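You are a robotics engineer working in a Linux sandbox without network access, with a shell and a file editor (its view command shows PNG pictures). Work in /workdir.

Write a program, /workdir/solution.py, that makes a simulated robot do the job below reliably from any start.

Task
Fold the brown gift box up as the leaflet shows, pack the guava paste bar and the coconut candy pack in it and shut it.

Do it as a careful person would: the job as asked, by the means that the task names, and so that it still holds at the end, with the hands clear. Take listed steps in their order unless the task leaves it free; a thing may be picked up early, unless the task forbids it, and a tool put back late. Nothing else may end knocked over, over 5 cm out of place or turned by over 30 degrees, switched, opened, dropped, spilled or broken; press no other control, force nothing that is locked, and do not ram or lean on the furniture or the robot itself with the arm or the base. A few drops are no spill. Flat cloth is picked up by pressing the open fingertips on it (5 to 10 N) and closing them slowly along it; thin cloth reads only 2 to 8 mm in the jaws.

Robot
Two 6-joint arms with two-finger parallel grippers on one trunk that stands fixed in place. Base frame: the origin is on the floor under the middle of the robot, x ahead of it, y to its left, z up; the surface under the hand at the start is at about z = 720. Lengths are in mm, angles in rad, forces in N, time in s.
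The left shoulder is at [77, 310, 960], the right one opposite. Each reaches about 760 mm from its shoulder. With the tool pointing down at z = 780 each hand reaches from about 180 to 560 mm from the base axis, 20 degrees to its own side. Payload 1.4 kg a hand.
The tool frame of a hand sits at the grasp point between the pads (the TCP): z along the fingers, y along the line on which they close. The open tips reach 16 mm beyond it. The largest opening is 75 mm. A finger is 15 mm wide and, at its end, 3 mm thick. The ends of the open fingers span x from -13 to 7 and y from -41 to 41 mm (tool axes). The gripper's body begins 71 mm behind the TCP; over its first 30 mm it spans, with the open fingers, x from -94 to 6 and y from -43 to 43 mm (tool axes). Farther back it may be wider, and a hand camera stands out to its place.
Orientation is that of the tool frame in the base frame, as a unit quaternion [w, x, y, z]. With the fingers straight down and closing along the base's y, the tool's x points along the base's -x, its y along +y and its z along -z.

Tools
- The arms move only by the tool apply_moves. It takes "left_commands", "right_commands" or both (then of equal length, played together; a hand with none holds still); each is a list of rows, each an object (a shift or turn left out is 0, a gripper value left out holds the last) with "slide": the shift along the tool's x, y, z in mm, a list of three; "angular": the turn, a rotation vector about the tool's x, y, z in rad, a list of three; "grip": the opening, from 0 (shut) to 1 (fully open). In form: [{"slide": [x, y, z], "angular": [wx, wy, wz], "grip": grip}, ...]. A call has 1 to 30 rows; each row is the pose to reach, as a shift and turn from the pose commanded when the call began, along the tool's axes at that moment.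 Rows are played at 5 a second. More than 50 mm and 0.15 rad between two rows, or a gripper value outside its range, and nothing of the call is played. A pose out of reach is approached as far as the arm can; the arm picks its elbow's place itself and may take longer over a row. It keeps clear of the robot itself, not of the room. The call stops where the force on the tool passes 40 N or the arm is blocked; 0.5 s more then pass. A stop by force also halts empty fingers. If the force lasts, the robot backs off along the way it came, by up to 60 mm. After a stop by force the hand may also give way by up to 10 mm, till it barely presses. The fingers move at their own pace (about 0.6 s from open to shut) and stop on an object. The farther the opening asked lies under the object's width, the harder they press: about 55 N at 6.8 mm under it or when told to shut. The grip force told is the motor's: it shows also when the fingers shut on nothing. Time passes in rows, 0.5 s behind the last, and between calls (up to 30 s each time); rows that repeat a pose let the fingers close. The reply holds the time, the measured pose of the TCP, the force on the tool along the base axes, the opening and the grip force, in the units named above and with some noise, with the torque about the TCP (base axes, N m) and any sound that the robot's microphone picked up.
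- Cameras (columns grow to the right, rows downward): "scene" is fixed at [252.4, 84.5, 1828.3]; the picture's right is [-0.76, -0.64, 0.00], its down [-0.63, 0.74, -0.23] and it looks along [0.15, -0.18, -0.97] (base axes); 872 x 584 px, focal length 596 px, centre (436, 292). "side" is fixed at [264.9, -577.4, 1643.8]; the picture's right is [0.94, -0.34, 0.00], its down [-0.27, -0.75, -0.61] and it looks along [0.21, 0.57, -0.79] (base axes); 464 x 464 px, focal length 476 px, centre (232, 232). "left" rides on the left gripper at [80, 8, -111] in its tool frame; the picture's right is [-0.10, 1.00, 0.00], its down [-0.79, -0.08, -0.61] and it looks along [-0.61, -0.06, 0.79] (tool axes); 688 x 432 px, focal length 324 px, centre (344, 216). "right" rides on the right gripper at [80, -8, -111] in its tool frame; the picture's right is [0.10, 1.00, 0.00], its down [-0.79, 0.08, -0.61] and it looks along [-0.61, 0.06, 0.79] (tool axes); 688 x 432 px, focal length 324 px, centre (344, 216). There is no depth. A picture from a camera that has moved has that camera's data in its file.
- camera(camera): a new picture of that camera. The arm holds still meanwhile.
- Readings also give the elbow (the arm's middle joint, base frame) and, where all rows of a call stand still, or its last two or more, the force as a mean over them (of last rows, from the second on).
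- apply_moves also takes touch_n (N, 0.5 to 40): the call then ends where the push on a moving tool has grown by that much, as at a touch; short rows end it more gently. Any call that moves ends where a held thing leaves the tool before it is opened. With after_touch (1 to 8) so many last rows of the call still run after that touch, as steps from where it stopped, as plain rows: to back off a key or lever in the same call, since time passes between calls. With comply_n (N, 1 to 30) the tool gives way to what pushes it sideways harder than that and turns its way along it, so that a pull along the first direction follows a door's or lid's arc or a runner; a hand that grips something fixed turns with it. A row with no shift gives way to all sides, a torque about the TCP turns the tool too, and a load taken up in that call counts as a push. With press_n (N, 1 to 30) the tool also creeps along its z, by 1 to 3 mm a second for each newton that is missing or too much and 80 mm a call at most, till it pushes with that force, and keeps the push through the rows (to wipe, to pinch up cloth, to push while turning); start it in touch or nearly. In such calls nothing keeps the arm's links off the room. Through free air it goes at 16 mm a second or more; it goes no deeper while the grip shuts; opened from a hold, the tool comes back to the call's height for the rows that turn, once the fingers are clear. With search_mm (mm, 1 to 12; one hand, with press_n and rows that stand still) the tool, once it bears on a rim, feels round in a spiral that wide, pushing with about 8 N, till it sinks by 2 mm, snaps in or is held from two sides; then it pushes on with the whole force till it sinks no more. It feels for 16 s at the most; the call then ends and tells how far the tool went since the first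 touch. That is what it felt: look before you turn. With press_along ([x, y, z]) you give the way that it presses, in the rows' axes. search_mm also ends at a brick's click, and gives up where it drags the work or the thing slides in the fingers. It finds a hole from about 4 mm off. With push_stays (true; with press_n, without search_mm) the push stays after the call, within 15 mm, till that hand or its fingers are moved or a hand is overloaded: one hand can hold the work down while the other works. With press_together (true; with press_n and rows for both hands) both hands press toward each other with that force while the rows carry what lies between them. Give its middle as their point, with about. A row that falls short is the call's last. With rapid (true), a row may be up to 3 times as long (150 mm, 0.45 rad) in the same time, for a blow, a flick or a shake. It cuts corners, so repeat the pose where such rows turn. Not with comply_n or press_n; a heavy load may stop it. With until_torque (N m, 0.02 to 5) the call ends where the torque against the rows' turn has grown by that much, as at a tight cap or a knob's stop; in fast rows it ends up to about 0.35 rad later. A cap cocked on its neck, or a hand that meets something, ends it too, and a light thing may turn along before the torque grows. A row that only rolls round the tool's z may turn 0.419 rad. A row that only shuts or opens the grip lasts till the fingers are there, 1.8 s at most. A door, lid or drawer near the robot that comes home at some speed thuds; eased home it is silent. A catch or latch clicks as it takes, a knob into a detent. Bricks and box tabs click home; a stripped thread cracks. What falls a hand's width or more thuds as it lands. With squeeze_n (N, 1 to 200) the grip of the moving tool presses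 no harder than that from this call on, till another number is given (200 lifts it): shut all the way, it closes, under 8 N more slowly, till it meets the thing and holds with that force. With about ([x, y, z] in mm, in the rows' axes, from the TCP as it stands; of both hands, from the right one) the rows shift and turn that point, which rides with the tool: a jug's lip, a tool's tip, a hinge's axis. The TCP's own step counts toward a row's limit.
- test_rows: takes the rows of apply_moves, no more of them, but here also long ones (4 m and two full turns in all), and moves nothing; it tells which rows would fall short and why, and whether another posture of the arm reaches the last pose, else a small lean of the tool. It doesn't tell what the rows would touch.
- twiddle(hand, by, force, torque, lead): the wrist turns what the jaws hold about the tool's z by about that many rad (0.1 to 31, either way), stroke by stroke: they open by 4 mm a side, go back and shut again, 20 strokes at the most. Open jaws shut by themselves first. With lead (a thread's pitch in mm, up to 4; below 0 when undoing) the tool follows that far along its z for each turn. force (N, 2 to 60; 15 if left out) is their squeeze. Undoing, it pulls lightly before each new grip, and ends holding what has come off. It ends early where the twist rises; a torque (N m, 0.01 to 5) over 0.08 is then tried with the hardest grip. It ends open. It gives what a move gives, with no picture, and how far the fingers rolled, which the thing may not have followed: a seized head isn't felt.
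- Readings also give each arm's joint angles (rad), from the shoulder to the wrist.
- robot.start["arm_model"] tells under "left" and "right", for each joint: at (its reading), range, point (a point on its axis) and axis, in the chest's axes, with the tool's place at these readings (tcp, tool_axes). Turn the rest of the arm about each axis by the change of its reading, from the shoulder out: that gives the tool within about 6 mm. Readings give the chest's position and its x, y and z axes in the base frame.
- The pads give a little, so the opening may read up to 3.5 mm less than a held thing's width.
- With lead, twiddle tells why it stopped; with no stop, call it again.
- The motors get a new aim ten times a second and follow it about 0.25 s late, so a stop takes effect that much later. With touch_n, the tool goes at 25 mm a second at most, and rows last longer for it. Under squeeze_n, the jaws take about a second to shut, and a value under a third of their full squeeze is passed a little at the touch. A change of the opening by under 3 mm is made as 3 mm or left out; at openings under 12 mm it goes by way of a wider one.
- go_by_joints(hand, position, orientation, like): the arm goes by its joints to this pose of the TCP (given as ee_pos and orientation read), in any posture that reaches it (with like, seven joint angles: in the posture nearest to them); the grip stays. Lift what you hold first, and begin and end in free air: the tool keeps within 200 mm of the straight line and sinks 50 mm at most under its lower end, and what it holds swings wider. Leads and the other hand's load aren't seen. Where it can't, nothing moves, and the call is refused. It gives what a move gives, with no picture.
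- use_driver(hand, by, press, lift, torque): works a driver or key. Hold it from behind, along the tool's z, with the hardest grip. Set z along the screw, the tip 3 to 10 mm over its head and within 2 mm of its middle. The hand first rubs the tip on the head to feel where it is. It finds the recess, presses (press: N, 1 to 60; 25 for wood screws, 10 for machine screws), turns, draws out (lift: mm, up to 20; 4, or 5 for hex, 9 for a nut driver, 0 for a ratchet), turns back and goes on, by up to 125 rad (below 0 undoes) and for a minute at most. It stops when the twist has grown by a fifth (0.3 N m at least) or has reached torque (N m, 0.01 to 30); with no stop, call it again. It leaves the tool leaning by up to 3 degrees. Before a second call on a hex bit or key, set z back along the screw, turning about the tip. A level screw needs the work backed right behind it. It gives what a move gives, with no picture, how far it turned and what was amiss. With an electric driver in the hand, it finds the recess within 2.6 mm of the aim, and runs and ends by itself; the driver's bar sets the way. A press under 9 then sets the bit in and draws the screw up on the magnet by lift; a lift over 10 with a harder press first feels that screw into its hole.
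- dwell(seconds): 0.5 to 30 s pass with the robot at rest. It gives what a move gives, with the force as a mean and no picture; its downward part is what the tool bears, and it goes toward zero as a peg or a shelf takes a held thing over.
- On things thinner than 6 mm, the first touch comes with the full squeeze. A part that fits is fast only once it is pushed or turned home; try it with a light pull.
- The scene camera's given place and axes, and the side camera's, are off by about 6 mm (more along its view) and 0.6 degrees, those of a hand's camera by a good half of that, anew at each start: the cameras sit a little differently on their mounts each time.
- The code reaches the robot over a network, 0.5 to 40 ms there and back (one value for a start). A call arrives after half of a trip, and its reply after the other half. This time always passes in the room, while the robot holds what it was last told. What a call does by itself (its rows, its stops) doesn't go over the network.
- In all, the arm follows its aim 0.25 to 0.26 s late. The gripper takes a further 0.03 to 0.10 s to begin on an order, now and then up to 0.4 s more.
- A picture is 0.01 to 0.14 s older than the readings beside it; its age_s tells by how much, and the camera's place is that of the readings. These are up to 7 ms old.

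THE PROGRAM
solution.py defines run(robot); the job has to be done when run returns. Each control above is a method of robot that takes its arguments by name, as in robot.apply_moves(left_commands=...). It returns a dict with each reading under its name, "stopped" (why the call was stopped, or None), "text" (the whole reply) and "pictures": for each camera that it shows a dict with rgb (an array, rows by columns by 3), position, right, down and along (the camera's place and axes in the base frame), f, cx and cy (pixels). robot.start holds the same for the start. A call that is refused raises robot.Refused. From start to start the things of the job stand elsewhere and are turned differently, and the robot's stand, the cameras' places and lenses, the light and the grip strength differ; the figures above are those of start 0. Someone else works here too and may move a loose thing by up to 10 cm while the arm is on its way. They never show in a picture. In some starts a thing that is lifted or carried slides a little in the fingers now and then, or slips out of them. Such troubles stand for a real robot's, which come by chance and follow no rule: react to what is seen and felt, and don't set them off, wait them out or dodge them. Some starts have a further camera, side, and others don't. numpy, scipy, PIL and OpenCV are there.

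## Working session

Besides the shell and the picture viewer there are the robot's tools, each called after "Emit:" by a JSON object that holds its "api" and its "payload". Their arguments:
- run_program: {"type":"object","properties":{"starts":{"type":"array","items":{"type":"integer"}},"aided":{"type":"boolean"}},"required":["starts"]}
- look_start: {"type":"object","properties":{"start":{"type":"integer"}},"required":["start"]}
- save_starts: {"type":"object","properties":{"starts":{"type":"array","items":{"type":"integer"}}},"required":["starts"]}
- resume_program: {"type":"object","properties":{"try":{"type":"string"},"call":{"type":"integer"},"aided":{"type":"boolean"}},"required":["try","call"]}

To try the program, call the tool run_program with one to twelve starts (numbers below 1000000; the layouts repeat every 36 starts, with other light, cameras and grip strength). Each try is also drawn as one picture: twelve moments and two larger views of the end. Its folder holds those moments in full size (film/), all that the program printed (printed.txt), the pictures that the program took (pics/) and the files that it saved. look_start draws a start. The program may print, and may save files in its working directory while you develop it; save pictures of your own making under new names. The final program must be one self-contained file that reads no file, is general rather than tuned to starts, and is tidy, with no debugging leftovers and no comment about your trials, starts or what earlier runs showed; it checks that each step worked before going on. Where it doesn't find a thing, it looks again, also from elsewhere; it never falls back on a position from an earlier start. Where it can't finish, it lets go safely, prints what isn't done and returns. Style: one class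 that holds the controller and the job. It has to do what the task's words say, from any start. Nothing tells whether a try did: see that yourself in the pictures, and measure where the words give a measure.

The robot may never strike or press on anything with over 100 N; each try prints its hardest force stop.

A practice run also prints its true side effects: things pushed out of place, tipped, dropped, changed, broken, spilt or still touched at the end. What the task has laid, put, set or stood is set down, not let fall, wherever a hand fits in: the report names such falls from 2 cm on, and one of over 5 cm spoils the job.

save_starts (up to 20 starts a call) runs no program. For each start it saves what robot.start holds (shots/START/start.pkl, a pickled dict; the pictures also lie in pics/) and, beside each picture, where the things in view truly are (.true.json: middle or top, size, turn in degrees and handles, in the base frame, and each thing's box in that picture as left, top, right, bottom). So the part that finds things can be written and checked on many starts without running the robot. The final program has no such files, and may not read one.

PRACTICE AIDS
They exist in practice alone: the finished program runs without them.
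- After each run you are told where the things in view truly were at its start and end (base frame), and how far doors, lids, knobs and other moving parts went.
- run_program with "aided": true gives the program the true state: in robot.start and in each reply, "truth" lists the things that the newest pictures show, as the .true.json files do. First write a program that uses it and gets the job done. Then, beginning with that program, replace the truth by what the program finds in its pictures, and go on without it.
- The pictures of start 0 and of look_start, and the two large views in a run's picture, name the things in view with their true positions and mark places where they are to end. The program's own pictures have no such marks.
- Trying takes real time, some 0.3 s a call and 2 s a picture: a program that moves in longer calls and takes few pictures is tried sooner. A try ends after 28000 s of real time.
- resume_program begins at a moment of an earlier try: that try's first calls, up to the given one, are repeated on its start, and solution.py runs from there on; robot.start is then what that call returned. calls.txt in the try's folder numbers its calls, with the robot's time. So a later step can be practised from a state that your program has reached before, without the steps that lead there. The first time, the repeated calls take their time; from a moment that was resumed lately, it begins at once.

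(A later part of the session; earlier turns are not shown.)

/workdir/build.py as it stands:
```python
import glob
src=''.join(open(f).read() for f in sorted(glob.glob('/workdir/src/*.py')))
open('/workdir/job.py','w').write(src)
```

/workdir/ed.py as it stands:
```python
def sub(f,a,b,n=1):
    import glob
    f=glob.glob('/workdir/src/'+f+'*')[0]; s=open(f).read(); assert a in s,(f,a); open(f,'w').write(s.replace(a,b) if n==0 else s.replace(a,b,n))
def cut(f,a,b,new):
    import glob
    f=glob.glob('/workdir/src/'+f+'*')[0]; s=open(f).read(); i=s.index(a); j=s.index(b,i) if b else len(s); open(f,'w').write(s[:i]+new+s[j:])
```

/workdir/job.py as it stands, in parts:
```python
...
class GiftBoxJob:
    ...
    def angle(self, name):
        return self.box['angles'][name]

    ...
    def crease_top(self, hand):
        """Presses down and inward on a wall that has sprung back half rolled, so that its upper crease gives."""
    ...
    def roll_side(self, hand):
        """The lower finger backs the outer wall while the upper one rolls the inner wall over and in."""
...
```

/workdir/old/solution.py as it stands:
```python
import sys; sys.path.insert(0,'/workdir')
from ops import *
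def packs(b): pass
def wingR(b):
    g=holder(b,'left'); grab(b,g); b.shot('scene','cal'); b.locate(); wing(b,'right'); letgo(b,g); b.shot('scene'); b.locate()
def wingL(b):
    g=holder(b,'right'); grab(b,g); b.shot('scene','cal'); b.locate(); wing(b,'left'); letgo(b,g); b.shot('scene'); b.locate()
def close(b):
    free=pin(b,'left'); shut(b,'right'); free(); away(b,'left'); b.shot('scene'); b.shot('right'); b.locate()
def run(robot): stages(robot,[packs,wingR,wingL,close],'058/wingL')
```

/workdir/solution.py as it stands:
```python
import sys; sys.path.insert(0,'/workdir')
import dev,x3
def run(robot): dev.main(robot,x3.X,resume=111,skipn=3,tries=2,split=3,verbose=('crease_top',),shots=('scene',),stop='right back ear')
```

```bash
cd /workdir; cat src/f_sides.py; cat ed.py
```

```text
    # ---- The side walls. Each hand works on its own side while the other holds the box.

    def fold_ear(self, hand, name):
        """Sweeps an ear far inward with the shut fingertips, so that it springs back to square."""
        s = SIGN[hand]

        def key(angle, gap=0):
            crease = self.hinge(name, angle)
            point = at(crease, (0, 34, -1.5 - gap))
            point += crease[:3, 0] * (TABLE + 22 - point[2]) / crease[2, 0]
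            rotation = self.box['pose'][:3, :3] @ (
                lean(90 + 90 * s, 40) if 'front' in name
                else lean(90 + s * np.interp(angle, (30, 140), (90, 52)), 53, 90 * s))
            normal = crease[:3, 2]
            return frame(rotation, point - normal * (np.abs(normal @ rotation[:, :2]) @ (5.5, 2.6)), TIP), 0

        self.hold_box(OTHER[hand])
        start = min(self.angle(name), 75)
        gap = np.interp(start, (-40, 0), (27, 14))
        self.travel(hand, backed(key(start, gap)[0], 60), 0)
        self.look_again(hand)
        self.track(hand, (backed(key(start, gap)[0], 30), 0), key(start, gap), step=15)
        self.track(hand, *map(key, np.arange(135, start, -20)[::-1]), key(152), key(152), gain=0.7, step=7)
        self.wait(5)
        self.move(hand, *map(key, range(135, 70, -15)), key(70, 10), (backed(key(70, 10)[0], 60), 0), step=12)
        self.expect(**{name: 87})
        self.withdraw(hand)
        self.observe(hand, unsure=['back', name])

    def straighten_back(self, hand):
        """Pushes the back wall upright, so that its ear comes to lie within the side wall's reach."""
        s = SIGN[hand]

        def key(angle, gap=0, out=0):
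            rotation = self.box['pose'][:3, :3] @ lean(90 + 90 * s, 67, 90 * s)
            return backed(frame(rotation, at(self.hinge('back', angle), (70 * s, 32, -7.5 - gap)), TIP), out), 0

        start = min(self.angle('back') - 12, 60)
        self.travel(hand, key(start, 12, 90)[0], 0)
        self.look_again(hand)
        self.track(hand, key(start, 12, 30), key(start, 12), step=15)
        self.track(hand, *map(key, (65, 80, 90, 93, 93)), gain=0.8, step=6)
        self.move(hand, key(80), key(68), key(65, 5), key(65, 5, 90), step=8)
        self.expect(back=86)

    def side_key(self, hand, point, tilt, width=0, beta=24, along=15, rows=1):
        """The upper fingertip at a point (out, up) from the side wall's crease."""
        s = SIGN[hand]
        rotation = rx(-tilt) @ ry(s * beta) @ axes((0, 0, -1), (0, -s, 0))
        return self.hinge(f'{hand} outer', 0) @ frame(rotation, (s * along, *point), finger(s, width)), width, rows

    @staticmethod
    def inner_point(outer, bend):
        """The middle of the inner wall, for an angle of the outer wall and the bend between the two."""
        return 63 * cos_sin(outer) + 7 * cos_sin(outer + bend / 2) + 35 * cos_sin(outer + bend)

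    def raise_side(self, hand):
        """Gets a fingertip under the side wall while the box is tipped up, and stands the wall upright."""
        first = not self.latched

        def under(angle, width=0):
            return self.side_key(hand, self.inner_point(angle, 10) + 2 * cos_sin(angle - 80), 63, width)

        beside, above = self.side_key(hand, (160, 25), 60), self.side_key(hand, (160, 90), 55)
        self.travel(hand, self.side_key(hand, (150, 60), 55, along=25)[0], 0)
        self.look_again(hand)
        self.work_wall(self.wall_key(88, height=1.5, rows=4), self.wall_key(90, height=32 if first else 22))
        self.move(hand, *[self.side_key(hand, point, 63, 0, 10, 25)
                          for point in ((150, 15), (145, 7), (100, 7), (100, 20))], step=12)
        wall = 78 if first else 88.5
        self.work_wall(self.wall_key(wall, height=1.5), self.wall_key(wall, 20, rows=5))
        if first:
            self.move(hand, *map(under, (15, 20, 25, 30, 35, 40, 45, 50, 40, 30, 20, 12)), beside, above, step=10)
            self.expect(**{f'{hand} outer': 17})
            self.work_wall(self.wall_key(87.5, 20, rows=4))
            for _ in range(3):
                self.straighten_back(hand)
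                self.travel(hand, above[0], 0)
                self.observe(hand, unsure=['back'])
                if self.angle('back') > 82:
                    break
            self.move(hand, self.side_key(hand, (160, 25), 60), under(10), step=15)
        self.move(hand, *[under(angle, np.interp(angle, (30, 75), (0, 60))) for angle in range(15, 90, 5)],
                  self.side_key(hand, self.inner_point(88, 10) + (2, 0), 63, 60), step=8)

    def crease_top(self, hand):
        """Presses down and inward on a wall that has sprung back half rolled, so that its upper crease gives."""
        s = SIGN[hand]

        def key(height, inward=0, weight=0):
            pose, width, _ = self.side_key(hand, (-10, height), 76, 42, along=8)
            force = self.box['pose'][:3, :3] @ (-s * inward, 0, -weight)
            return self.pushing(hand, pose, force, finger(s, width)), width, 3

        self.track(hand, key(85), key(78), key(74), gain=0.7)
        self.move(hand, key(72, 5), key(68, 8, 6), key(66, 11, 11), key(64, 14, 16), key(63, 15, 20),
                  key(63, 15, 20), key(66, 4), key(85))

    def roll_side(self, hand):
        """The lower finger backs the outer wall while the upper one rolls the inner wall over and in."""

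        def rolled(bend):
            upper = self.inner_point(90, bend) + 1.5 * cos_sin(bend) + (0, np.interp(bend, (60, 120), (0, 3)))
            lower = (np.interp(bend, (10, 60, 120, 160), (24, 8, 3, 1.5)), np.interp(bend, (10, 90, 180), (48, 42, 31)))
            out, up = lower - upper
            return self.side_key(hand, upper, np.degrees(np.arctan2(-up, out)), np.hypot(out, up),
                                 np.interp(bend, (60, 145), (24, 32)), np.interp(bend, (60, 145), (15, 8)), 2)

        self.track(hand, *map(rolled, range(25, 150, 15)), gain=0.5)

    def squeeze_side(self, hand):
        """One finger backs the outer wall's top; the other pushes the inner wall home and strokes it down."""

        def key(height, width, rows=3, tilt=0):
            return self.side_key(hand, (2.5 - width, height), tilt, width, 32, 2, rows)

        def stroke(outward, weight):
            pose = self.side_key(hand, (-8, 20), -6, 14.5, 32, 2)[0]
            force = self.box['pose'][:3, :3] @ (SIGN[hand] * outward, 0, -weight)
            return self.pushing(hand, pose, force), 14.5, 4

        if at(self.aim[hand], TIP)[2] > TABLE + 70:
            self.travel(hand, key(85, 30)[0], 30)
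            self.look_again(hand)
            self.track(hand, key(75, 30), gain=0.8)
        self.track(hand, key(24, 30, 4), key(12, 30, 4), gain=0.5)
        self.move(hand, key(12, 26), key(13, 23), key(15, 20), key(17, 17, tilt=-3), step=8)
        for outward in (5, 8):
            if not self.clicked:
                self.track(hand, stroke(0, 0), stroke(0, 0))
                self.move(hand, stroke(outward, 0))
            for weight in (3, 6, 9, 12):
                if not self.clicked and at(self.pose[hand], TIP)[2] > TABLE + 12:
                    self.move(hand, stroke(outward, weight))
        self.move(hand, (self.pose[hand], 14.5, 3), key(20, 30, 4))
        self.move(hand, (raised(self.aim[hand], 75), 30))

    def seat_side(self, hand):
        """Presses on top of the rolled wall, so that its tab goes deep into the floor's slot."""
        s = SIGN[hand]

        def key(height, weight=0, rows=1):
            pose = self.on_box(lean(90 + 72 * s, 72, 90 * s), (72 * s, -2, height))
            return self.bearing(hand, pose, weight, TIP - (0, 0, 8)), 0, rows

        self.travel(hand, key(92)[0], 0)
        self.move(hand, key(76), key(69, rows=2), key(67, 4, 3), key(66, 9, 3), key(66, 14, 3), key(66, 14, 2),
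                  key(69, rows=3), key(92), step=15)

    def stands(self, side):
        return self.angle(f'{side} outer') > 80 and self.angle(f'{side} strip') + self.angle(f'{side} inner') > 150

    def build_side(self, hand):
        """Rolls a side wall over the ears till its tab is heard to click into the floor."""
        creases = {f'{hand} {name}': angle for name, angle in SIDE_CREASES.items()}
        self.hold_box(OTHER[hand])
        self.begun.update(creases)
        rolled_before = self.angle(f'{hand} inner') > 45
        self.clicked &= bool(rolled_before)
        if not self.clicked:
            if not self.stands(hand):
                self.raise_side(hand)
                if rolled_before:
                    self.crease_top(hand)
                self.roll_side(hand)
                self.expect(**dict(zip(creases, SPRUNG_SIDE)))
            self.squeeze_side(hand)
        if self.clicked:
            self.expect(**creases)
        self.seat_side(hand)
        self.withdraw(hand)
        if self.clicked:
            self.latched.append(hand)
            self.expect(back=89, **creases)
        self.observe(hand, unsure=['back', *list(creases)[:3]])

    # ---- The lid.

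    def fold_tuck(self, hand):
        """Grips the tuck flap by its faces, and bends the lid back and the flap far over."""
        s = SIGN[hand]

        def key(lid, tuck, width, rows=1, out=0):
            rotation = rz(-58 * s) @ axes((0, -1, 0), (0, 0, s))
            return backed(self.hinge('tuck', tuck, lid=lid) @ frame(rotation, (42 * s, 30, 0), TIP), out), width, rows

        self.hold_box(OTHER[hand])
        self.travel(hand, key(self.angle('lid'), self.angle('tuck'), 40, out=60)[0], 40)
        self.look_again(hand)
        start = np.array([self.angle('lid'), self.angle('tuck')])
        self.track(hand, key(*start, 40, out=20), key(*start, 40))
        self.move(hand, key(*start, 15, 2), key(*start, 0, 4), squeeze_n=20)
        if self.opening(hand) > 0.8:
            self.move(hand, *[key(*start + share * ((-62, 118) - start), 0, 2)
                              for share in (0.15, 0.3, 0.45, 0.6, 0.8, 1, 1)], step=10)
            self.wait(2)
            self.move(hand, key(-45, 90, 0), key(-32, 68, 0, 3), step=12)
            self.expect(lid=-25, tuck=60)
        unsure = ['lid'] if self.opening(hand) > 0.8 else ['lid', 'tuck']
        self.move(hand, (self.aim[hand], 40, 4), (backed(self.aim[hand], 70), 40), step=12, squeeze_n=200)
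        self.withdraw(hand)
        self.observe(hand, unsure=unsure)

    def fold_wing(self, hand):
        """One finger backs the lid while the other sweeps the wing far over."""
        s, name = SIGN[hand], f'{hand} wing'

        def key(out, ahead, width, along=42, force=(0, 0), rows=1):
            lid = self.hinge('lid')
            rotation = self.box['pose'][:3, :3] @ rx(self.angle('lid')) @ lean(90 + 78 * s, 72)
            tip = finger(np.sign(rotation[:, 1] @ lid[:3, 2]), width)
            pose = frame(rotation, at(lid, (s * out, along, ahead)), tip)
            return self.pushing(hand, pose, lid[:3, :3] @ (s * force[0], 0, force[1]), tip), width, rows

        def swept(angle, effort=1, rows=1):
            radius, lead, gap, along, force = (np.interp(angle, (0, 15, 60, 90, 120, 160), values) for values in (
                (44, 44, 44, 41, 35, 31), (0, 8, 8, 3, 1, 1.5), (16, 16, 16, 12, 6, 2.5), (42, 42, 40, 42, 42, 42),
                (1, 1.5, 3, 3, 2.5, 2)))
            cos, sin = cos_sin(angle)
            ahead = radius * sin + lead
            push = effort * force * np.array([-sin, max(cos, 0)])
            return key(76.5 + radius * cos, ahead, ahead + gap, along, push, rows)

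        self.hold_box(OTHER[hand])
        self.travel(hand, key(165, -14, 6, 70)[0], 6)
        self.look_again(hand)
        self.track(hand, key(140, -14, 6), key(121, -14, 6), gain=0.7)
        self.track(hand, *map(swept, (0, 15, 30, 45, 60, 75, 90, 105, 120, 140)), swept(152, rows=2),
                   swept(158, rows=3), gain=0.3)
        self.wait(3)
        self.move(hand, *[swept(angle, 0) for angle in (140, 120, 105, 90)], key(100, 41, 53), key(150, 41, 53, 75),
                  step=10)
        self.expect(**{name: 92})
        self.withdraw(hand)
        self.observe(hand, unsure=['lid', name])

    def lid_rotation(self, hand, pitch):
        return self.box['pose'][:3, :3] @ rx(pitch) @ lean(90 + 90 * SIGN[hand], np.interp(pitch, (10, 40), (32, 18)))

    def lid_key(self, hand, lid, force=1.5, height=0, width=70, pitch=10):
        """The rear fingertip on the lid's outside."""
        s = SIGN[hand]
        crease, tip = self.hinge('lid', lid), finger(-s, width)
        pose = frame(self.lid_rotation(hand, pitch), at(crease, (10 * s, 70, -3.5)) + (0, 0, height), tip)
        return self.pushing(hand, pose, force * crease[:3, 2], tip), width, 2

    def tuck_in(self, hand):
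        """Leads the lid down by the tuck flap, and pinches the flap in behind the front wall."""
        s, helper = SIGN[hand], OTHER[hand]

        def pin(height, weight=0, rows=1):
            pose = self.on_box(lean(90 - 85 * s, 56), (-85.5 * s, -26, height), (5, 0, 15))
            return self.bearing(helper, pose, weight), 30, rows

        def on_tuck(lid, tuck, radius, width, pitch, height=0, force=(0, 0), rows=1):
            point = at(self.hinge('tuck', tuck, lid=lid), (10 * s, radius, -1.5)) + (0, 0, height)
            pose = frame(self.lid_rotation(hand, pitch), point, finger(s, width))
            return self.pushing(hand, pose, self.hinge('lid', lid)[:3, :3] @ (0, -force[0], force[1])), width, rows

        def pinched(lid, tuck, radius, gap=0):
            pose = inv(self.hinge('lid', lid)) @ on_tuck(lid, tuck, radius, 0, lid - 18)[0]
            width = min((at(pose, TIP)[2] + 3) / abs(pose[2, 1]) + gap, 72)
            return on_tuck(lid, tuck, radius, width, lid - 18, force=(2, 1), rows=2)

        self.release_box()
        self.travel(helper, pin(110)[0], 30)
        self.look_again(helper)
        self.track(helper, pin(80), pin(70), gain=0.8)
        self.move(helper, pin(65, rows=2), pin(64, 14, 4))
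        self.travel(hand, on_tuck(self.angle('lid'), self.angle('tuck') - 5, 36, 72, 18, 40)[0], 72)
        self.look_again(hand)
        lid, tuck = self.angle('lid'), self.angle('tuck')
        stages = [*np.linspace((min(lid, 10), tuck + 5, 36, 72, 18), (10, 80, 36, 72, 8), 4)[1:],
                  (20, 84, 38, 72, 8), (30, 90, 38, 60, 12)]
        self.track(hand, on_tuck(lid, tuck, 36, 72, 18, 8), *[on_tuck(*stage) for stage in stages if stage[0] > lid],
                   pinched(38, 100, 38, 6), pinched(44, 120, 38), pinched(52, 124, 37), pinched(58, 122, 36),
                   pinched(64, 118, 34), gain=0.5)
        self.track(hand, self.lid_key(hand, 66, width=42, pitch=38), self.lid_key(hand, 68, width=55, pitch=24),
                   self.lid_key(hand, 70), gain=0.3)
        self.move(helper, pin(66, rows=3), (raised(backed(pin(66)[0], 50), 20), 30))

    def shut_lid(self, hand):
        """Presses the lid home; first tucks its flap in, unless that is done."""
        self.begun.add('lid')
        if self.angle('lid') > 68:
            self.travel(hand, self.lid_key(hand, self.angle('lid'), 0, 50)[0], 70)
            self.look_again(hand)
        else:
            self.tuck_in(hand)
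        self.track(hand, self.lid_key(hand, 80), self.lid_key(hand, 88), gain=0.4)
        self.move(hand, self.lid_key(hand, 90, 4), self.lid_key(hand, 90, 8), self.lid_key(hand, 90, 8), step=8)
        self.wait(3)
        self.move(hand, *[self.lid_key(hand, 90, 0, height) for height in (0, 30, 90)], step=10)
        self.expect(lid=89, tuck=90)
        self.withdraw(*HANDS)
        self.measure_lid(self.observe(*HANDS, unsure=['lid', 'tuck'])[1:])
def sub(f,a,b,n=1):
    import glob
    f=glob.glob('/workdir/src/'+f+'*')[0]; s=open(f).read(); assert a in s,(f,a); open(f,'w').write(s.replace(a,b) if n==0 else s.replace(a,b,n))
def cut(f,a,b,new):
    import glob
    f=glob.glob('/workdir/src/'+f+'*')[0]; s=open(f).read(); i=s.index(a); j=s.index(b,i) if b else len(s); open(f,'w').write(s[:i]+new+s[j:])
```

```bash
cd /workdir; cat src/h_job.py; cat src/a_head.py
```

```text
    # ---- The job.

    def back_off(self):
        """After a setback: sets down or lets go of all but the box's wall, and takes the free hands away."""
        for name in PACKS:
            if self.in_fingers(name):
                self.put_back(name)
            elif self.things.get(name, {}).get('held'):
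                del self.things[name]
        if self.grasp and not 0.8 < self.opening(self.holder()) < 5:
            self.grasp = None
        hands = [hand for hand in HANDS if hand != self.holder()]
        for hand in hands:
            if self.clearance(hand, self.q[hand], self.opening(hand)) < 25:
                width = min(self.opening(hand) + 12, OPEN) if self.opening(hand) > 0.8 else 0
                pose = self.pose[hand]
                ways = backed(pose, 70), raised(backed(pose, 35), 50), raised(pose, 70)
                away = next((way for way in ways if self.ik(hand, way)[1] > 0.03), ways[-1])
                self.move(hand, (pose, width, 4), (away, width), squeeze_n=200)
        self.withdraw(*hands)
        self.observe(*hands if self.sightings else (), unsure=list(self.box['angles']) if self.lead else ())

    def recover(self):
        for _ in range(3):
            try:
                return self.back_off()
            except Setback as setback:
                print(f'The hands are not clear yet: {setback}.')

    def until(self, aim, done, step, *arguments, tries=3, tidy=True, vital=True):
        """Repeats a step till its aim is seen to be reached; tidy: the packs are moved aside first."""
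        for _ in range(tries):
            if done():
                return
            try:
                if tidy:
                    self.make_room()
                if not done():
                    step(*arguments)
            except Setback as setback:
                print(f'Trying again to {aim}: {setback}.')
                self.recover()
        if vital and not done():
            raise RuntimeError(f'could not {aim}')

    def fold(self, name, least, step, *arguments, tries=4):
        self.begun.add(name)
        self.until(f'fold the {name} panel', lambda: self.angle(name) > least, step, *arguments, tries=tries)

    def place_blank(self, distance=20, angle=8):
        self.until('turn the blank', lambda: self.lies_at(self.flat_place(), distance, angle), self.stroke, tries=9)

    def on_flat(self, step, *arguments):
        self.place_blank()
        step(*arguments)

    def work(self):
        self.until('find the blank', lambda: self.sightings, self.explore, tidy=False)
        self.lead = self.lead or ('right' if self.box['pose'][0, 0] < 0 else 'left')
        lead, second = self.lead, OTHER[self.lead]
        self.place_blank(14, 6)
        self.until('calibrate the arms', lambda: len(self.sightings) > 1, self.calibrate, FINE_LEANS)
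        self.fold('front', 16, self.on_flat, self.pinch_up, 'front', tries=7)
        self.fold('tuck', 11, self.on_flat, self.pinch_up, 'tuck', tries=7)
        self.fold('back', 68, self.on_flat, self.raise_back)
        for hand in (lead, second):
            for ear in (f'{hand} back ear', f'{hand} front ear'):
                self.fold(ear, 74, self.fold_ear, hand, ear)
            self.until(f'lock the {hand} side wall', lambda: hand in self.latched, self.build_side, hand)
        self.fold('tuck', 45, self.fold_tuck, second)
        for name in PACKS:
            self.until(f'pack the {name}', lambda: name in self.packed, self.pack, name, tries=4)
            self.until(f'centre the {name}', lambda: self.centred(name), self.centre_pack, name, vital=False)
        for hand in ('right', 'left'):
            self.fold(f'{hand} wing', 84, self.fold_wing, hand)
        self.until('shut the lid', lambda: self.angle('lid') > 90, self.shut_lid, 'right', tries=4)

    def run(self):
        try:
            self.work()
            print('The box is folded, packed and shut.')
        except (RuntimeError, Setback) as trouble:
            print(f'Not done: {trouble}.')
            self.let_go()

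    def let_go(self):
        try:
            self.release_box()
        except Setback:
            self.grasp = None
        self.recover()


def run(robot):
    GiftBoxJob(robot).run()
"""Folds the roll-end gift box, packs the two sweets in it and shuts it.

Box frame: origin under the middle of the floor, x along the box toward its right side wall,
y toward the lid, z up. Lengths are in mm, forces in N, and angles in degrees unless they
are joint angles.
"""
import itertools
import re

import cv2
import numpy as np
from scipy.optimize import least_squares, minimize

TABLE = 720.0
# The logarithms of the table's red over blue, and of its green over both, in neutral light.
TABLE_TINT = (-0.24, 0.015)
HANDS = ('left', 'right')
SIGN = {'left': -1, 'right': 1}
OTHER = {'left': 'right', 'right': 'left'}
TIP = np.array([0.0, 0.0, 15.0])
OPEN = 75.0
# The trunk's radius, and the front face and top of the plate that carries the arms.
TRUNK, PLATE_FRONT, PLATE_TOP = 175.0, 160.0, 895.0

# The joints that move, their limits (rad), stiffness (N mm/rad), links' weights (N) and give (rad/N mm).
JOINTS = [0, 1, 3, 4, 5, 6]
LOWER = np.array([-2.5, -1.45, 0.42, -1.5, 0.1, -2.0])
UPPER = np.array([2.9, 2.0, 2.95, 1.5, 3.04, 2.0])
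STIFFNESS = np.array([80, 80, 80, 10, 10, 10]) * 1000.0
LINK_WEIGHT = np.array([0, 1.47, 0.98, 0.47, 0.4, 0.7]) * 9.81
SAG = np.radians([0, 0.05, 0.19, 0.6, 0.5, 0]) / 1000
POSTURES = ([0, 0.8, 1.2, 0.9, 1.57, 0], [0, 0.6, 2.0, -0.3, 1.57, 0])

# Balls (x, y, z, radius) that enclose the gripper's body and camera, and one finger.
HAND_BALLS = np.array(
    [(x, y, -70, 14) for x in (-82, -56, -31, -6) for y in (-30, 0, 30)]
    + [(-44, 0, z, 33) for z in (-105, -135, -166)]
    + [(-90, 0, -166, 40), (10, 0, -120, 12), (35, 0, -120, 12), (58, 0, -120, 12),
       (83, 0, -119, 24)], float)
FINGER_BALLS = np.array(
    [(0, 1, 11, 4), (-2, 2, 3, 6), (-12, 2, -4, 7), (-2, 3, -8, 7), (-24, 3, -16, 8),
     (-6, 4, -22, 9), (-38, 4, -28, 9), (-20, 5, -32, 10), (-6, 8, -44, 11), (-32, 8, -46, 12),
     (-58, 8, -46, 12)], float)
FINGER_OUTLINE = np.array([(5.85, 6.3, -7), (5.85, 2.6, 15), (5.85, 0, 15), (-5.3, 0, 15), (-16.3, 0, 3)])

# How far the six joints, the arm's base and the hand's camera may be off; a point ahead of a camera.
ERROR_SPREAD = np.r_[np.radians([2.5] * 6), 5, 5, 5, np.radians([1] * 3), 0.4, 0.4, 0.4, np.radians([0.4] * 3)]
FOCUS = np.array([0.0, 0.0, 130.0])
# The right hand's azimuth, tilt, roll and height for the calibration's pictures.
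ROUGH_LEANS = [(0, 0, 0, 130), (0, 22, 0, 90), (90, 35, 90, 110), (70, 10, 30, 100), (180, 10, -180, 70)]
FINE_LEANS = [(90, 55, 90, 45), (60, 50, 90, 70), (90, 25, 90, 50), (-90, 30, -90, 50), (0, 0, 0, 40),
              (90, 5, 0, 60), (90, 25, 0, 50), (90, 20, 40, 140)]

# The finished box: its walls' height, and half the length and width of its mouth.
RIM, MOUTH = 66.0, (80.0, 50.0)
# The packs' length, width and height, in the order of packing.
PACKS = {'guava paste bar': (110.0, 48.0, 20.0), 'coconut candy pack': (118.0, 50.0, 18.0)}
# A grip on a pack: the tilt along it, the distance behind its middle, and the skew.
PACK_GRIPS = [(12, 0, 0), (25, 0, 0), (25, 20, 0), (12, 0, 12), (12, 0, -12), (38, 0, 0), (38, 20, 0)]
# The strips of table that the hands sweep: how far ahead of the box, half their depth, and their length.
SIDE_LANE = (0, 62, 355)
PLOUGH_LANE = (55, 68, 420)
# The creases' angles in a finished side wall and in one that has sprung back; the ranges to look for creases in.
SIDE_CREASES = {'outer': 90, 'strip': 88, 'inner': 92, 'front ear': 90, 'back ear': 90}
SPRUNG_SIDE = (50, 40, 70, 88, 84)
CREASE_RANGES = dict(front=(0, 96), back=(0, 100), lid=(-48, 96), tuck=(0, 104), outer=(0, 96), strip=(0, 96),
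                     inner=(0, 112), ear=(-52, 112), wing=(-8, 124))
# Where a fingertip may press on the flat blank to slide it.
STROKE_SPOTS = [(0, 242), (0, 165), (0, 82), (0, 0), (0, -85)] + [
    (s * x, y) for s in (1, -1) for x, y in ((108, -82), (108, 82), (120, 0), (102, 166), (188, 0))]


class Setback(Exception):
    """A step did not go as planned and may be tried again."""


def box_panels():
    """name -> (parent, a point of its crease, direction away from it, outline), all laid flat."""
    panels = {
        'floor': (None, (0, 0), (0, 1), [(-88, -51.5), (88, -51.5), (88, 51.5), (-88, 51.5)]),
        'front': ('floor', (0, -51.5), (0, -1), [(-85, -51.5), (-85, -114), (85, -114), (85, -51.5)]),
        'back': ('floor', (0, 51.5), (0, 1), [(85, 51.5), (85, 114.5), (-85, 114.5), (-85, 51.5)]),
        'lid': ('back', (0, 114.5), (0, 1),
                [(76.5, 114.5), (76.5, 213.5), (-76.5, 213.5), (-76.5, 114.5)]),
        'tuck': ('lid', (0, 213.5), (0, 1),
                 [(72.5, 213.5), (72.5, 252), (69, 263), (62, 269.5), (54, 271.5), (-54, 271.5),
                  (-62, 269.5), (-69, 263), (-72.5, 252), (-72.5, 213.5)])}
    sides = {
        'outer': ('floor', 88, [(88, -52.7), (151, -52.7), (151, 52.7), (88, 52.7)]),
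        'strip': ('outer', 151, [(151, -48.5), (158, -48.5), (158, 48.5), (151, 48.5)]),
        'inner': ('strip', 158, [(158, -48.3), (217.5, -45.3), (217.5, 45.3), (158, 48.3)]),
        'front ear': ('front', 85, [(85, -111.7), (106, -110.7), (131.5, -96), (131.5, -58),
                                    (128, -54.5), (85, -54.5)]),
        'back ear': ('back', 85, [(85, 54.5), (128, 54.5), (131.5, 58), (131.5, 96), (106, 110.7),
                                  (85, 111.7)]),
        'wing': ('lid', 76.5, [(76.5, 116.7), (90, 120.5), (104, 129.7), (117.7, 143.3),
                               (130, 159.5), (130, 188), (76.5, 206.7)])}
    for name, (parent, crease, outline) in sides.items():
        for side, s in SIGN.items():
            panels[f'{side} {name}'] = (f'{side} {parent}' if parent in sides else parent,
                                        (s * crease, 0), (s, 0), [(s * x, y) for x, y in outline][::s])
    return panels


def make_shape(panels, thickness):
    """Adds to the panels what the fitting needs: points along their edges and their half-planes."""
    names = list(panels)
    owner, points, normals = [], [], []
    planes = np.zeros((len(names), 10, 3))
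    moves = np.eye(len(names), dtype=bool)
    for k, (parent, _, _, outline) in enumerate(panels.values()):
        if parent:
            moves[k] |= moves[names.index(parent)]
        corners = np.array(outline, float)
        for j, (a, b) in enumerate(zip(corners, np.roll(corners, -1, 0))):
            normal = unit([b[1] - a[1], a[0] - b[0]])
            planes[k, j] = *normal, -normal @ a
            count = max(1, int(norm(b - a) / 5))
            for i in range(count):
                owner.append(k)
                points.append((*(a + (i + 0.5) / count * (b - a)), 0))
                normals.append((*normal, 0))
    return dict(panels=panels, names=names, half=thickness / 2, planes=planes, moves=moves,
                owner=np.array(owner), points=np.array(points), normals=np.array(normals))


def pack_shape(length, width, height):
    outline = np.array([(-1, -1), (1, -1), (1, 1), (-1, 1)]) * (length / 2, width / 2)
    return make_shape({'floor': (None, (0, 0), (0, 1), outline)}, height)


def norm(v):
    return np.linalg.norm(v, axis=-1)


def unit(v):
    v = np.asarray(v, float)
    return v / (norm(v)[..., None] + 1e-12)


def cross(a, b):
    a, b = np.asarray(a, float), np.asarray(b, float)
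    return a[..., [1, 2, 0]] * b[..., [2, 0, 1]] - a[..., [2, 0, 1]] * b[..., [1, 2, 0]]


def wrap(angle):
    return (angle + 180) % 360 - 180


def ramp(value, low, high):
    return np.clip((value - low) / (high - low), 0, 1)


def cos_sin(angle):
    return np.array([np.cos(np.radians(angle)), np.sin(np.radians(angle))])


def turn(vector):
    return cv2.Rodrigues(np.asarray(vector, float))[0]


def turn_of(rotation):
    return cv2.Rodrigues(np.ascontiguousarray(rotation))[0].ravel()


def rx(angle):
    return turn((np.radians(angle), 0, 0))


def ry(angle):
    return turn((0, np.radians(angle), 0))


def rz(angle):
    return turn((0, 0, np.radians(angle)))


def frame(rotation, point, anchor=(0, 0, 0)):
    """The pose with this rotation that has its own point `anchor` at `point`."""
    pose = np.eye(4)
    pose[:3, :3] = rotation
    pose[:3, 3] = np.asarray(point, float) - rotation @ np.asarray(anchor, float)
    return pose


def twist(step, about):
    """A shift step[:3] with a turn step[3:] (rad) about a point."""
    return frame(turn(step[3:]), about + step[:3], about)


def on_table(x, y, yaw):
    return frame(rz(yaw), (x, y, TABLE))


def place_of(pose):
    return np.array([pose[0, 3], pose[1, 3], np.degrees(np.arctan2(pose[1, 0], pose[0, 0]))])


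def at(pose, points):
    return np.asarray(points, float) @ pose[:3, :3].T + pose[:3, 3]


def inv(pose):
    return frame(pose[:3, :3].T, (0, 0, 0), pose[:3, 3])


def axes(z, y):
    z = unit(z)
    y = unit(y - z * (z @ y))
    return np.c_[cross(y, z), y, z]


def lean(azimuth, tilt, roll=0):
    """Fingers tilted from straight down toward an azimuth; unrolled, the camera is underneath."""
    return rz(azimuth) @ ry(180 - tilt) @ rz(roll)


def finger(side, width):
    """The tip of the finger on the given side of the tool's y."""
    return TIP + (0, side * width / 2, 0)


def backed(pose, distance):
    return pose @ frame(np.eye(3), (0, 0, -distance))


def raised(pose, height):
    return frame(np.eye(3), (0, 0, height)) @ pose


def blend(a, b, t):
    rotation = turn(t * turn_of(b[:3, :3] @ a[:3, :3].T)) @ a[:3, :3]
    return frame(rotation, a[:3, 3] + t * (b[:3, 3] - a[:3, 3]))


def rows_between(a, b, step, angle=0.1):
    spin = norm(turn_of(b[:3, :3] @ a[:3, :3].T))
    return int(np.ceil(max(norm(b[:3, 3] - a[:3, 3]) / step, spin / angle, 1e-6)))


def ball_gap(a, b):
    return (norm(a[:, None, :3] - b[:, :3]) - a[:, 3:] - b[:, 3]).min()


def project(view, points):
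    local = at(inv(view['pose']), points)
    return view['centre'] + view['f'] * local[..., :2] / np.maximum(local[..., 2:], 5)


def opened(mask, size):
    return cv2.morphologyEx(mask.astype(np.uint8), cv2.MORPH_OPEN, np.ones((size, size), np.uint8)) > 0


def sample(image, pixels):
    pixels = np.asarray(pixels, np.float32)
    return cv2.remap(image, pixels[..., 0], pixels[..., 1], cv2.INTER_LINEAR)


BOX = make_shape(box_panels(), 3.0)
SHAPES = {name: pack_shape(*size) for name, size in PACKS.items()}
PLAIN_GRIP = frame(lean(0, PACK_GRIPS[0][0]), (0, 0, 5), TIP)

# The map of the table: cell size, and x and y of each cell.
CELL = 4.0
MAP = np.stack(np.meshgrid(np.arange(40, 1000, CELL), np.arange(-760, 760, CELL), indexing='ij'), -1)


class GiftBoxJob:
    """The controller of both arms, the vision and the job."""
```

```bash
cd /workdir; cat > e.py <<'EOF'
from ed import *
cut('f', "    def crease_top(self, hand):", "    def roll_side(self, hand):", "")
sub('f', """        rolled_before = self.angle(f'{hand} inner') > 45
        self.clicked &= bool(rolled_before)
""", """        self.clicked &= bool(self.angle(f'{hand} inner') > 45)
""")
sub('f', """                if rolled_before:
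                    self.crease_top(hand)
""", "")
EOF
python e.py; python build.py; awk 'length>120' job.py | wc -l; wc -l job.py; python -m pyflakes job.py 2>&1 | head; python - <<'EOF'
import re,ast
s=open('/workdir/job.py').read()
t=ast.parse(s)
names=set()
for n in ast.walk(t):
    if isinstance(n,(ast.FunctionDef,ast.ClassDef)): names.add(n.name)
for n in t.body:
    if isinstance(n,ast.Assign):
        for x in ast.walk(n.targets[0]):
            if isinstance(x,ast.Name): names.add(x.id)
print([n for n in names if len(re.findall(r'\b'+n+r'\b',s))<2])
print(re.findall(r'open\(|import .*|truth|pickle',s))
EOF
sed -n '/def build_side/,/The lid/p' job.py; cp job.py solution.py; cp job.py old/solution_116.py; cp -r src old/src_116
```

```text
0
2024 job.py
python3.13: No module named pyflakes
['__init__']
['import itertools', 'import re', 'import cv2', 'import numpy as np', 'import least_squares, minimize']
    def build_side(self, hand):
        """Rolls a side wall over the ears till its tab is heard to click into the floor."""
        creases = {f'{hand} {name}': angle for name, angle in SIDE_CREASES.items()}
        self.hold_box(OTHER[hand])
        self.begun.update(creases)
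        self.clicked &= bool(self.angle(f'{hand} inner') > 45)
        if not self.clicked:
            if not self.stands(hand):
                self.raise_side(hand)
                self.roll_side(hand)
                self.expect(**dict(zip(creases, SPRUNG_SIDE)))
            self.squeeze_side(hand)
        if self.clicked:
            self.expect(**creases)
        self.seat_side(hand)
        self.withdraw(hand)
        if self.clicked:
            self.latched.append(hand)
            self.expect(back=89, **creases)
        self.observe(hand, unsure=['back', *list(creases)[:3]])

    # ---- The lid.
```

Emit:
{"api": "run_program", "payload": {"starts": [204,205,206,207,208,209,210,211,212,213,214,215]}}

```text
start 204: the program ran to its end; ended at 894 s after 594 calls; force stops 0; side effects: none; picture: runs/116_start204/film.png
truly, at the start (base frame, mm): brown gift box middle [352.0, -17.0, 721.0], turned -141.0 degrees; guava paste bar middle [338.0, 247.0, 730.0], turned -106.0 degrees; brown gift box inside top [355.0, -20.0, 723.0], turned -141.0 degrees; coconut candy pack middle [378.0, -389.0, 729.0], turned -44.0 degrees; brown gift box right lid wing middle [378.0, -207.0, 721.0], turned to 0.0 degrees (shut 90.0, open 0.0); brown gift box right back ear middle [320.0, -148.0, 721.0], turned to 0.0 degrees (shut 90.0, open 0.0); brown gift box lid middle [456.0, -145.0, 721.0], turned to -0.0 degrees (shut 90.0, open 0.0); brown gift box right outer wall middle [259.0, -92.0, 721.0], turned to -0.0 degrees (shut 90.0, open 0.0); brown gift box back wall middle [405.0, -81.0, 721.0], turned to -0.0 degrees (shut 90.0, open 0.0); brown gift box right wall top middle [232.0, -114.0, 721.0], turned to -0.0 degrees (shut 90.0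, open 0.0); brown gift box right inner wall middle [205.0, -135.0, 721.0], turned to -0.0 degrees (shut 90.0, open 0.0); brown gift box tuck flap middle [505.0, -205.0, 721.0], turned to -0.0 degrees (shut 90.0, open 0.0); brown gift box front wall middle [300.0, 48.0, 721.0], turned to 0.0 degrees (shut 90.0, open 0.0); brown gift box right front ear middle [217.0, -21.0, 721.0], turned to -0.0 degrees (shut 90.0, open 0.0); brown gift box left lid wing middle [533.0, -82.0, 721.0], turned to 0.0 degrees (shut 90.0, open 0.0); brown gift box left front ear middle [385.0, 114.0, 721.0], turned to -0.0 degrees (shut 90.0, open 0.0)
truly, at the end (base frame, mm): brown gift box middle [420.0, 0.0, 721.0], turned -90.0 degrees; guava paste bar middle [424.0, -1.0, 733.0], turned 90.0 degrees; brown gift box inside top [424.0, 0.0, 723.0], turned -90.0 degrees; coconut candy pack middle [425.0, -3.0, 752.0], turned 90.0 degrees; brown gift box right wall top middle [419.0, -86.0, 784.0], turned to 94.6 degrees (shut 90.0, open 0.0); brown gift box left wall top middle [421.0, 85.0, 784.0], turned to 94.0 degrees (shut 90.0, open 0.0); brown gift box right outer wall middle [419.0, -89.0, 753.0], turned to 89.6 degrees (shut 90.0, open 0.0); brown gift box right front ear middle [390.0, -85.0, 752.0], turned to 89.4 degrees (shut 90.0, open 0.0); brown gift box right inner wall middle [419.0, -82.0, 753.0], turned to 84.7 degrees (shut 90.0, open 0.0); brown gift box left front ear middle [391.0, 85.0, 752.0], turned to 89.5 degrees (shut 90.0, open 0.0); brown gift box left outer wall middle [421.0, 88.0, 753.0], turned to 89.6 degrees (shut 90.0, open 0.0); brown gift box right lid wing middle [421.0, -74.0, 759.0], turned to 99.3 degrees (shut 90.0, open 0.0); brown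 gift box right back ear middle [448.0, -86.0, 751.0], turned to 89.5 degrees (shut 90.0, open 0.0); brown gift box left inner wall middle [421.0, 81.0, 753.0], turned to 85.3 degrees (shut 90.0, open 0.0); brown gift box left lid wing middle [422.0, 74.0, 759.0], turned to 97.3 degrees (shut 90.0, open 0.0); brown gift box left back ear middle [449.0, 84.0, 751.0], turned to 89.5 degrees (shut 90.0, open 0.0)
truly, parts that move: brown gift box right lid wing turns from 90 (shut) to 0 (open) degrees: 0 at the start, 0 to 170.6 on the way, 99.3 at the end; brown gift box right back ear turns from 90 (shut) to 0 (open) degrees: 0 at the start, -73 to 146.5 on the way, 89.5 at the end; brown gift box lid turns from 90 (shut) to 0 (open) degrees: -0 at the start, -48.9 to 91.5 on the way, 91.4 at the end; brown gift box right outer wall turns from 90 (shut) to 0 (open) degrees: -0 at the start, -0 to 90.4 on the way, 89.6 at the end; brown gift box back wall turns from 90 (shut) to 0 (open) degrees: -0 at the start, -0 to 159.6 on the way, 90.9 at the end; brown gift box right wall top turns from 90 (shut) to 0 (open) degrees: -0 at the start, -0 to 99.3 on the way, 94.6 at the end; brown gift box right inner wall turns from 90 (shut) to 0 (open) degrees: -0 at the start, -0 to 109.8 on the way, 84.7 at the end; brown gift box tuck flap turns from 90 (shut) to 0 (open) degrees: -0 at the start, -0 to 115.5 on the way, 88.1 at the end
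Trying again to pack the coconut candy pack: the coconut candy pack is not in the fingers.
The box is folded, packed and shut.

start 205: the program ran to its end; ended at 864 s after 574 calls; force stops 0; side effects: none; picture: runs/116_start205/film.png
truly, at the start (base frame, mm): brown gift box middle [421.0, -197.0, 721.0], turned 120.0 degrees; guava paste bar middle [535.0, 127.0, 730.0], turned 67.0 degrees; brown gift box inside top [417.0, -199.0, 723.0], turned 120.0 degrees; coconut candy pack middle [489.0, -486.0, 729.0], turned 16.0 degrees; brown gift box tuck flap middle [211.0, -319.0, 721.0], turned to -0.0 degrees (shut 90.0, open 0.0); brown gift box left lid wing middle [329.0, -366.0, 721.0], turned to 0.0 degrees (shut 90.0, open 0.0); brown gift box lid middle [278.0, -280.0, 721.0], turned to -0.0 degrees (shut 90.0, open 0.0); brown gift box left back ear middle [404.0, -331.0, 721.0], turned to 0.0 degrees (shut 90.0, open 0.0); brown gift box back wall middle [349.0, -239.0, 721.0], turned to -0.0 degrees (shut 90.0, open 0.0); brown gift box right lid wing middle [228.0, -193.0, 721.0], turned to 0.0 degrees (shut 90.0, open 0.0); brown gift box left wall top middle [498.0, -331.0, 721.0], turned to -0.0 degrees (shut 90.0, open 0.0); brown gift box left inner wall middle [515.0, -361.0, 721.0], turned to -0.0 degrees (shut 90.0, open 0.0); brown gift box left outer wall middle [481.0, -301.0, 721.0], turned to -0.0 degrees (shut 90.0, open 0.0)
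truly, at the end (base frame, mm): brown gift box middle [426.0, 6.0, 721.0], turned -90.0 degrees; guava paste bar middle [426.0, 6.0, 733.0], turned -91.0 degrees; coconut candy pack middle [426.0, 5.0, 752.0], turned 90.0 degrees; brown gift box right wall top middle [425.0, -79.0, 784.0], turned to 94.6 degrees (shut 90.0, open 0.0); brown gift box left wall top middle [427.0, 92.0, 784.0], turned to 94.8 degrees (shut 90.0, open 0.0); brown gift box right outer wall middle [425.0, -82.0, 753.0], turned to 89.6 degrees (shut 90.0, open 0.0); brown gift box left front ear middle [397.0, 92.0, 752.0], turned to 89.4 degrees (shut 90.0, open 0.0); brown gift box left outer wall middle [427.0, 95.0, 753.0], turned to 89.6 degrees (shut 90.0, open 0.0); brown gift box right inner wall middle [425.0, -75.0, 753.0], turned to 84.7 degrees (shut 90.0, open 0.0); brown gift box right lid wing middle [427.0, -68.0, 759.0], turned to 97.2 degrees (shut 90.0, open 0.0); brown gift box left inner wall middle [427.0, 88.0, 753.0], turned to 84.5 degrees (shut 90.0, open 0.0); brown gift box left lid wing middle [428.0, 80.0, 759.0], turned to 97.6 degrees (shut 90.0, open 0.0); brown gift box left back ear middle [455.0, 91.0, 751.0], turned to 89.5 degrees (shut 90.0, open 0.0); brown gift box lid middle [426.0, 6.0, 782.0], turned to 91.4 degrees (shut 90.0, open 0.0); brown gift box front wall middle [374.0, 7.0, 753.0], turned to 89.2 degrees (shut 90.0, open 0.0); brown gift box tuck flap middle [377.0, 7.0, 752.0], turned to 88.1 degrees (shut 90.0, open 0.0)
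truly, parts that move: brown gift box tuck flap turns from 90 (shut) to 0 (open) degrees: -0 at the start, -0 to 115.6 on the way, 88.1 at the end; brown gift box left lid wing turns from 90 (shut) to 0 (open) degrees: 0 at the start, -0.1 to 168.1 on the way, 97.6 at the end; brown gift box lid turns from 90 (shut) to 0 (open) degrees: -0 at the start, -48.9 to 91.5 on the way, 91.4 at the end; brown gift box left back ear turns from 90 (shut) to 0 (open) degrees: 0 at the start, -30 to 146.3 on the way, 89.5 at the end; brown gift box back wall turns from 90 (shut) to 0 (open) degrees: -0 at the start, -0 to 147.6 on the way, 91.2 at the end; brown gift box right lid wing turns from 90 (shut) to 0 (open) degrees: 0 at the start, -0.6 to 167.4 on the way, 97.2 at the end; brown gift box left wall top turns from 90 (shut) to 0 (open) degrees: -0 at the start, -0 to 99.3 on the way, 94.8 at the end; brown gift box left inner wall turns from 90 (shut) to 0 (open) degrees: -0 at the start, -0 to 109.1 on the way, 84.5 at the end
The box is folded, packed and shut.

start 206: the program ran to its end; ended at 873 s after 588 calls; force stops 0; side effects: none; picture: runs/116_start206/film.png
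truly, at the start (base frame, mm): brown gift box middle [545.0, 3.0, 721.0], turned 73.0 degrees; guava paste bar middle [579.0, 349.0, 730.0], turned 37.0 degrees; brown gift box inside top [542.0, 4.0, 723.0], turned 73.0 degrees; coconut candy pack middle [471.0, -385.0, 729.0], turned -156.0 degrees; brown gift box left back ear middle [436.0, -76.0, 721.0], turned to 0.0 degrees (shut 90.0, open 0.0); brown gift box left lid wing middle [359.0, -44.0, 721.0], turned to 0.0 degrees (shut 90.0, open 0.0); brown gift box left inner wall middle [489.0, -177.0, 721.0], turned to -0.0 degrees (shut 90.0, open 0.0); brown gift box left wall top middle [500.0, -145.0, 721.0], turned to -0.0 degrees (shut 90.0, open 0.0); brown gift box left outer wall middle [510.0, -112.0, 721.0], turned to -0.0 degrees (shut 90.0, open 0.0); brown gift box lid middle [388.0, 52.0, 721.0], turned to -0.0 degrees (shut 90.0, open 0.0); brown gift box back wall middle [466.0, 28.0, 721.0], turned to -0.0 degrees (shut 90.0, open 0.0); brown gift box left front ear middle [591.0, -124.0, 721.0], turned to -0.0 degrees (shut 90.0, open 0.0); brown gift box tuck flap middle [314.0, 75.0, 721.0], turned to -0.0 degrees (shut 90.0, open 0.0); brown gift box front wall middle [624.0, -21.0, 721.0], turned to 0.0 degrees (shut 90.0, open 0.0); brown gift box right lid wing middle [418.0, 147.0, 721.0], turned to 0.0 degrees (shut 90.0, open 0.0); brown gift box right back ear middle [499.0, 130.0, 721.0], turned to 0.0 degrees (shut 90.0, open 0.0)
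truly, at the end (base frame, mm): brown gift box middle [433.0, 0.0, 721.0], turned -90.0 degrees; coconut candy pack middle [435.0, -1.0, 752.0], turned -90.0 degrees; brown gift box left wall top middle [433.0, 85.0, 784.0], turned to 94.5 degrees (shut 90.0, open 0.0); brown gift box right wall top middle [433.0, -85.0, 784.0], turned to 94.6 degrees (shut 90.0, open 0.0); brown gift box left front ear middle [404.0, 85.0, 752.0], turned to 89.4 degrees (shut 90.0, open 0.0); brown gift box left outer wall middle [433.0, 88.0, 753.0], turned to 89.6 degrees (shut 90.0, open 0.0); brown gift box right front ear middle [403.0, -85.0, 752.0], turned to 89.4 degrees (shut 90.0, open 0.0); brown gift box right outer wall middle [433.0, -89.0, 753.0], turned to 89.6 degrees (shut 90.0, open 0.0); brown gift box left inner wall middle [433.0, 81.0, 753.0], turned to 84.8 degrees (shut 90.0, open 0.0); brown gift box right inner wall middle [433.0, -81.0, 753.0], turned to 84.7 degrees (shut 90.0, open 0.0); brown gift box left lid wing middle [435.0, 75.0, 759.0], turned to 95.9 degrees (shut 90.0, open 0.0); brown gift box right lid wing middle [434.0, -74.0, 759.0], turned to 98.3 degrees (shut 90.0, open 0.0); brown gift box left back ear middle [462.0, 85.0, 751.0], turned to 89.5 degrees (shut 90.0, open 0.0); brown gift box lid middle [433.0, 0.0, 782.0], turned to 91.4 degrees (shut 90.0, open 0.0); brown gift box front wall middle [381.0, 0.0, 753.0], turned to 89.2 degrees (shut 90.0, open 0.0); brown gift box tuck flap middle [384.0, 0.0, 752.0], turned to 88.1 degrees (shut 90.0, open 0.0)
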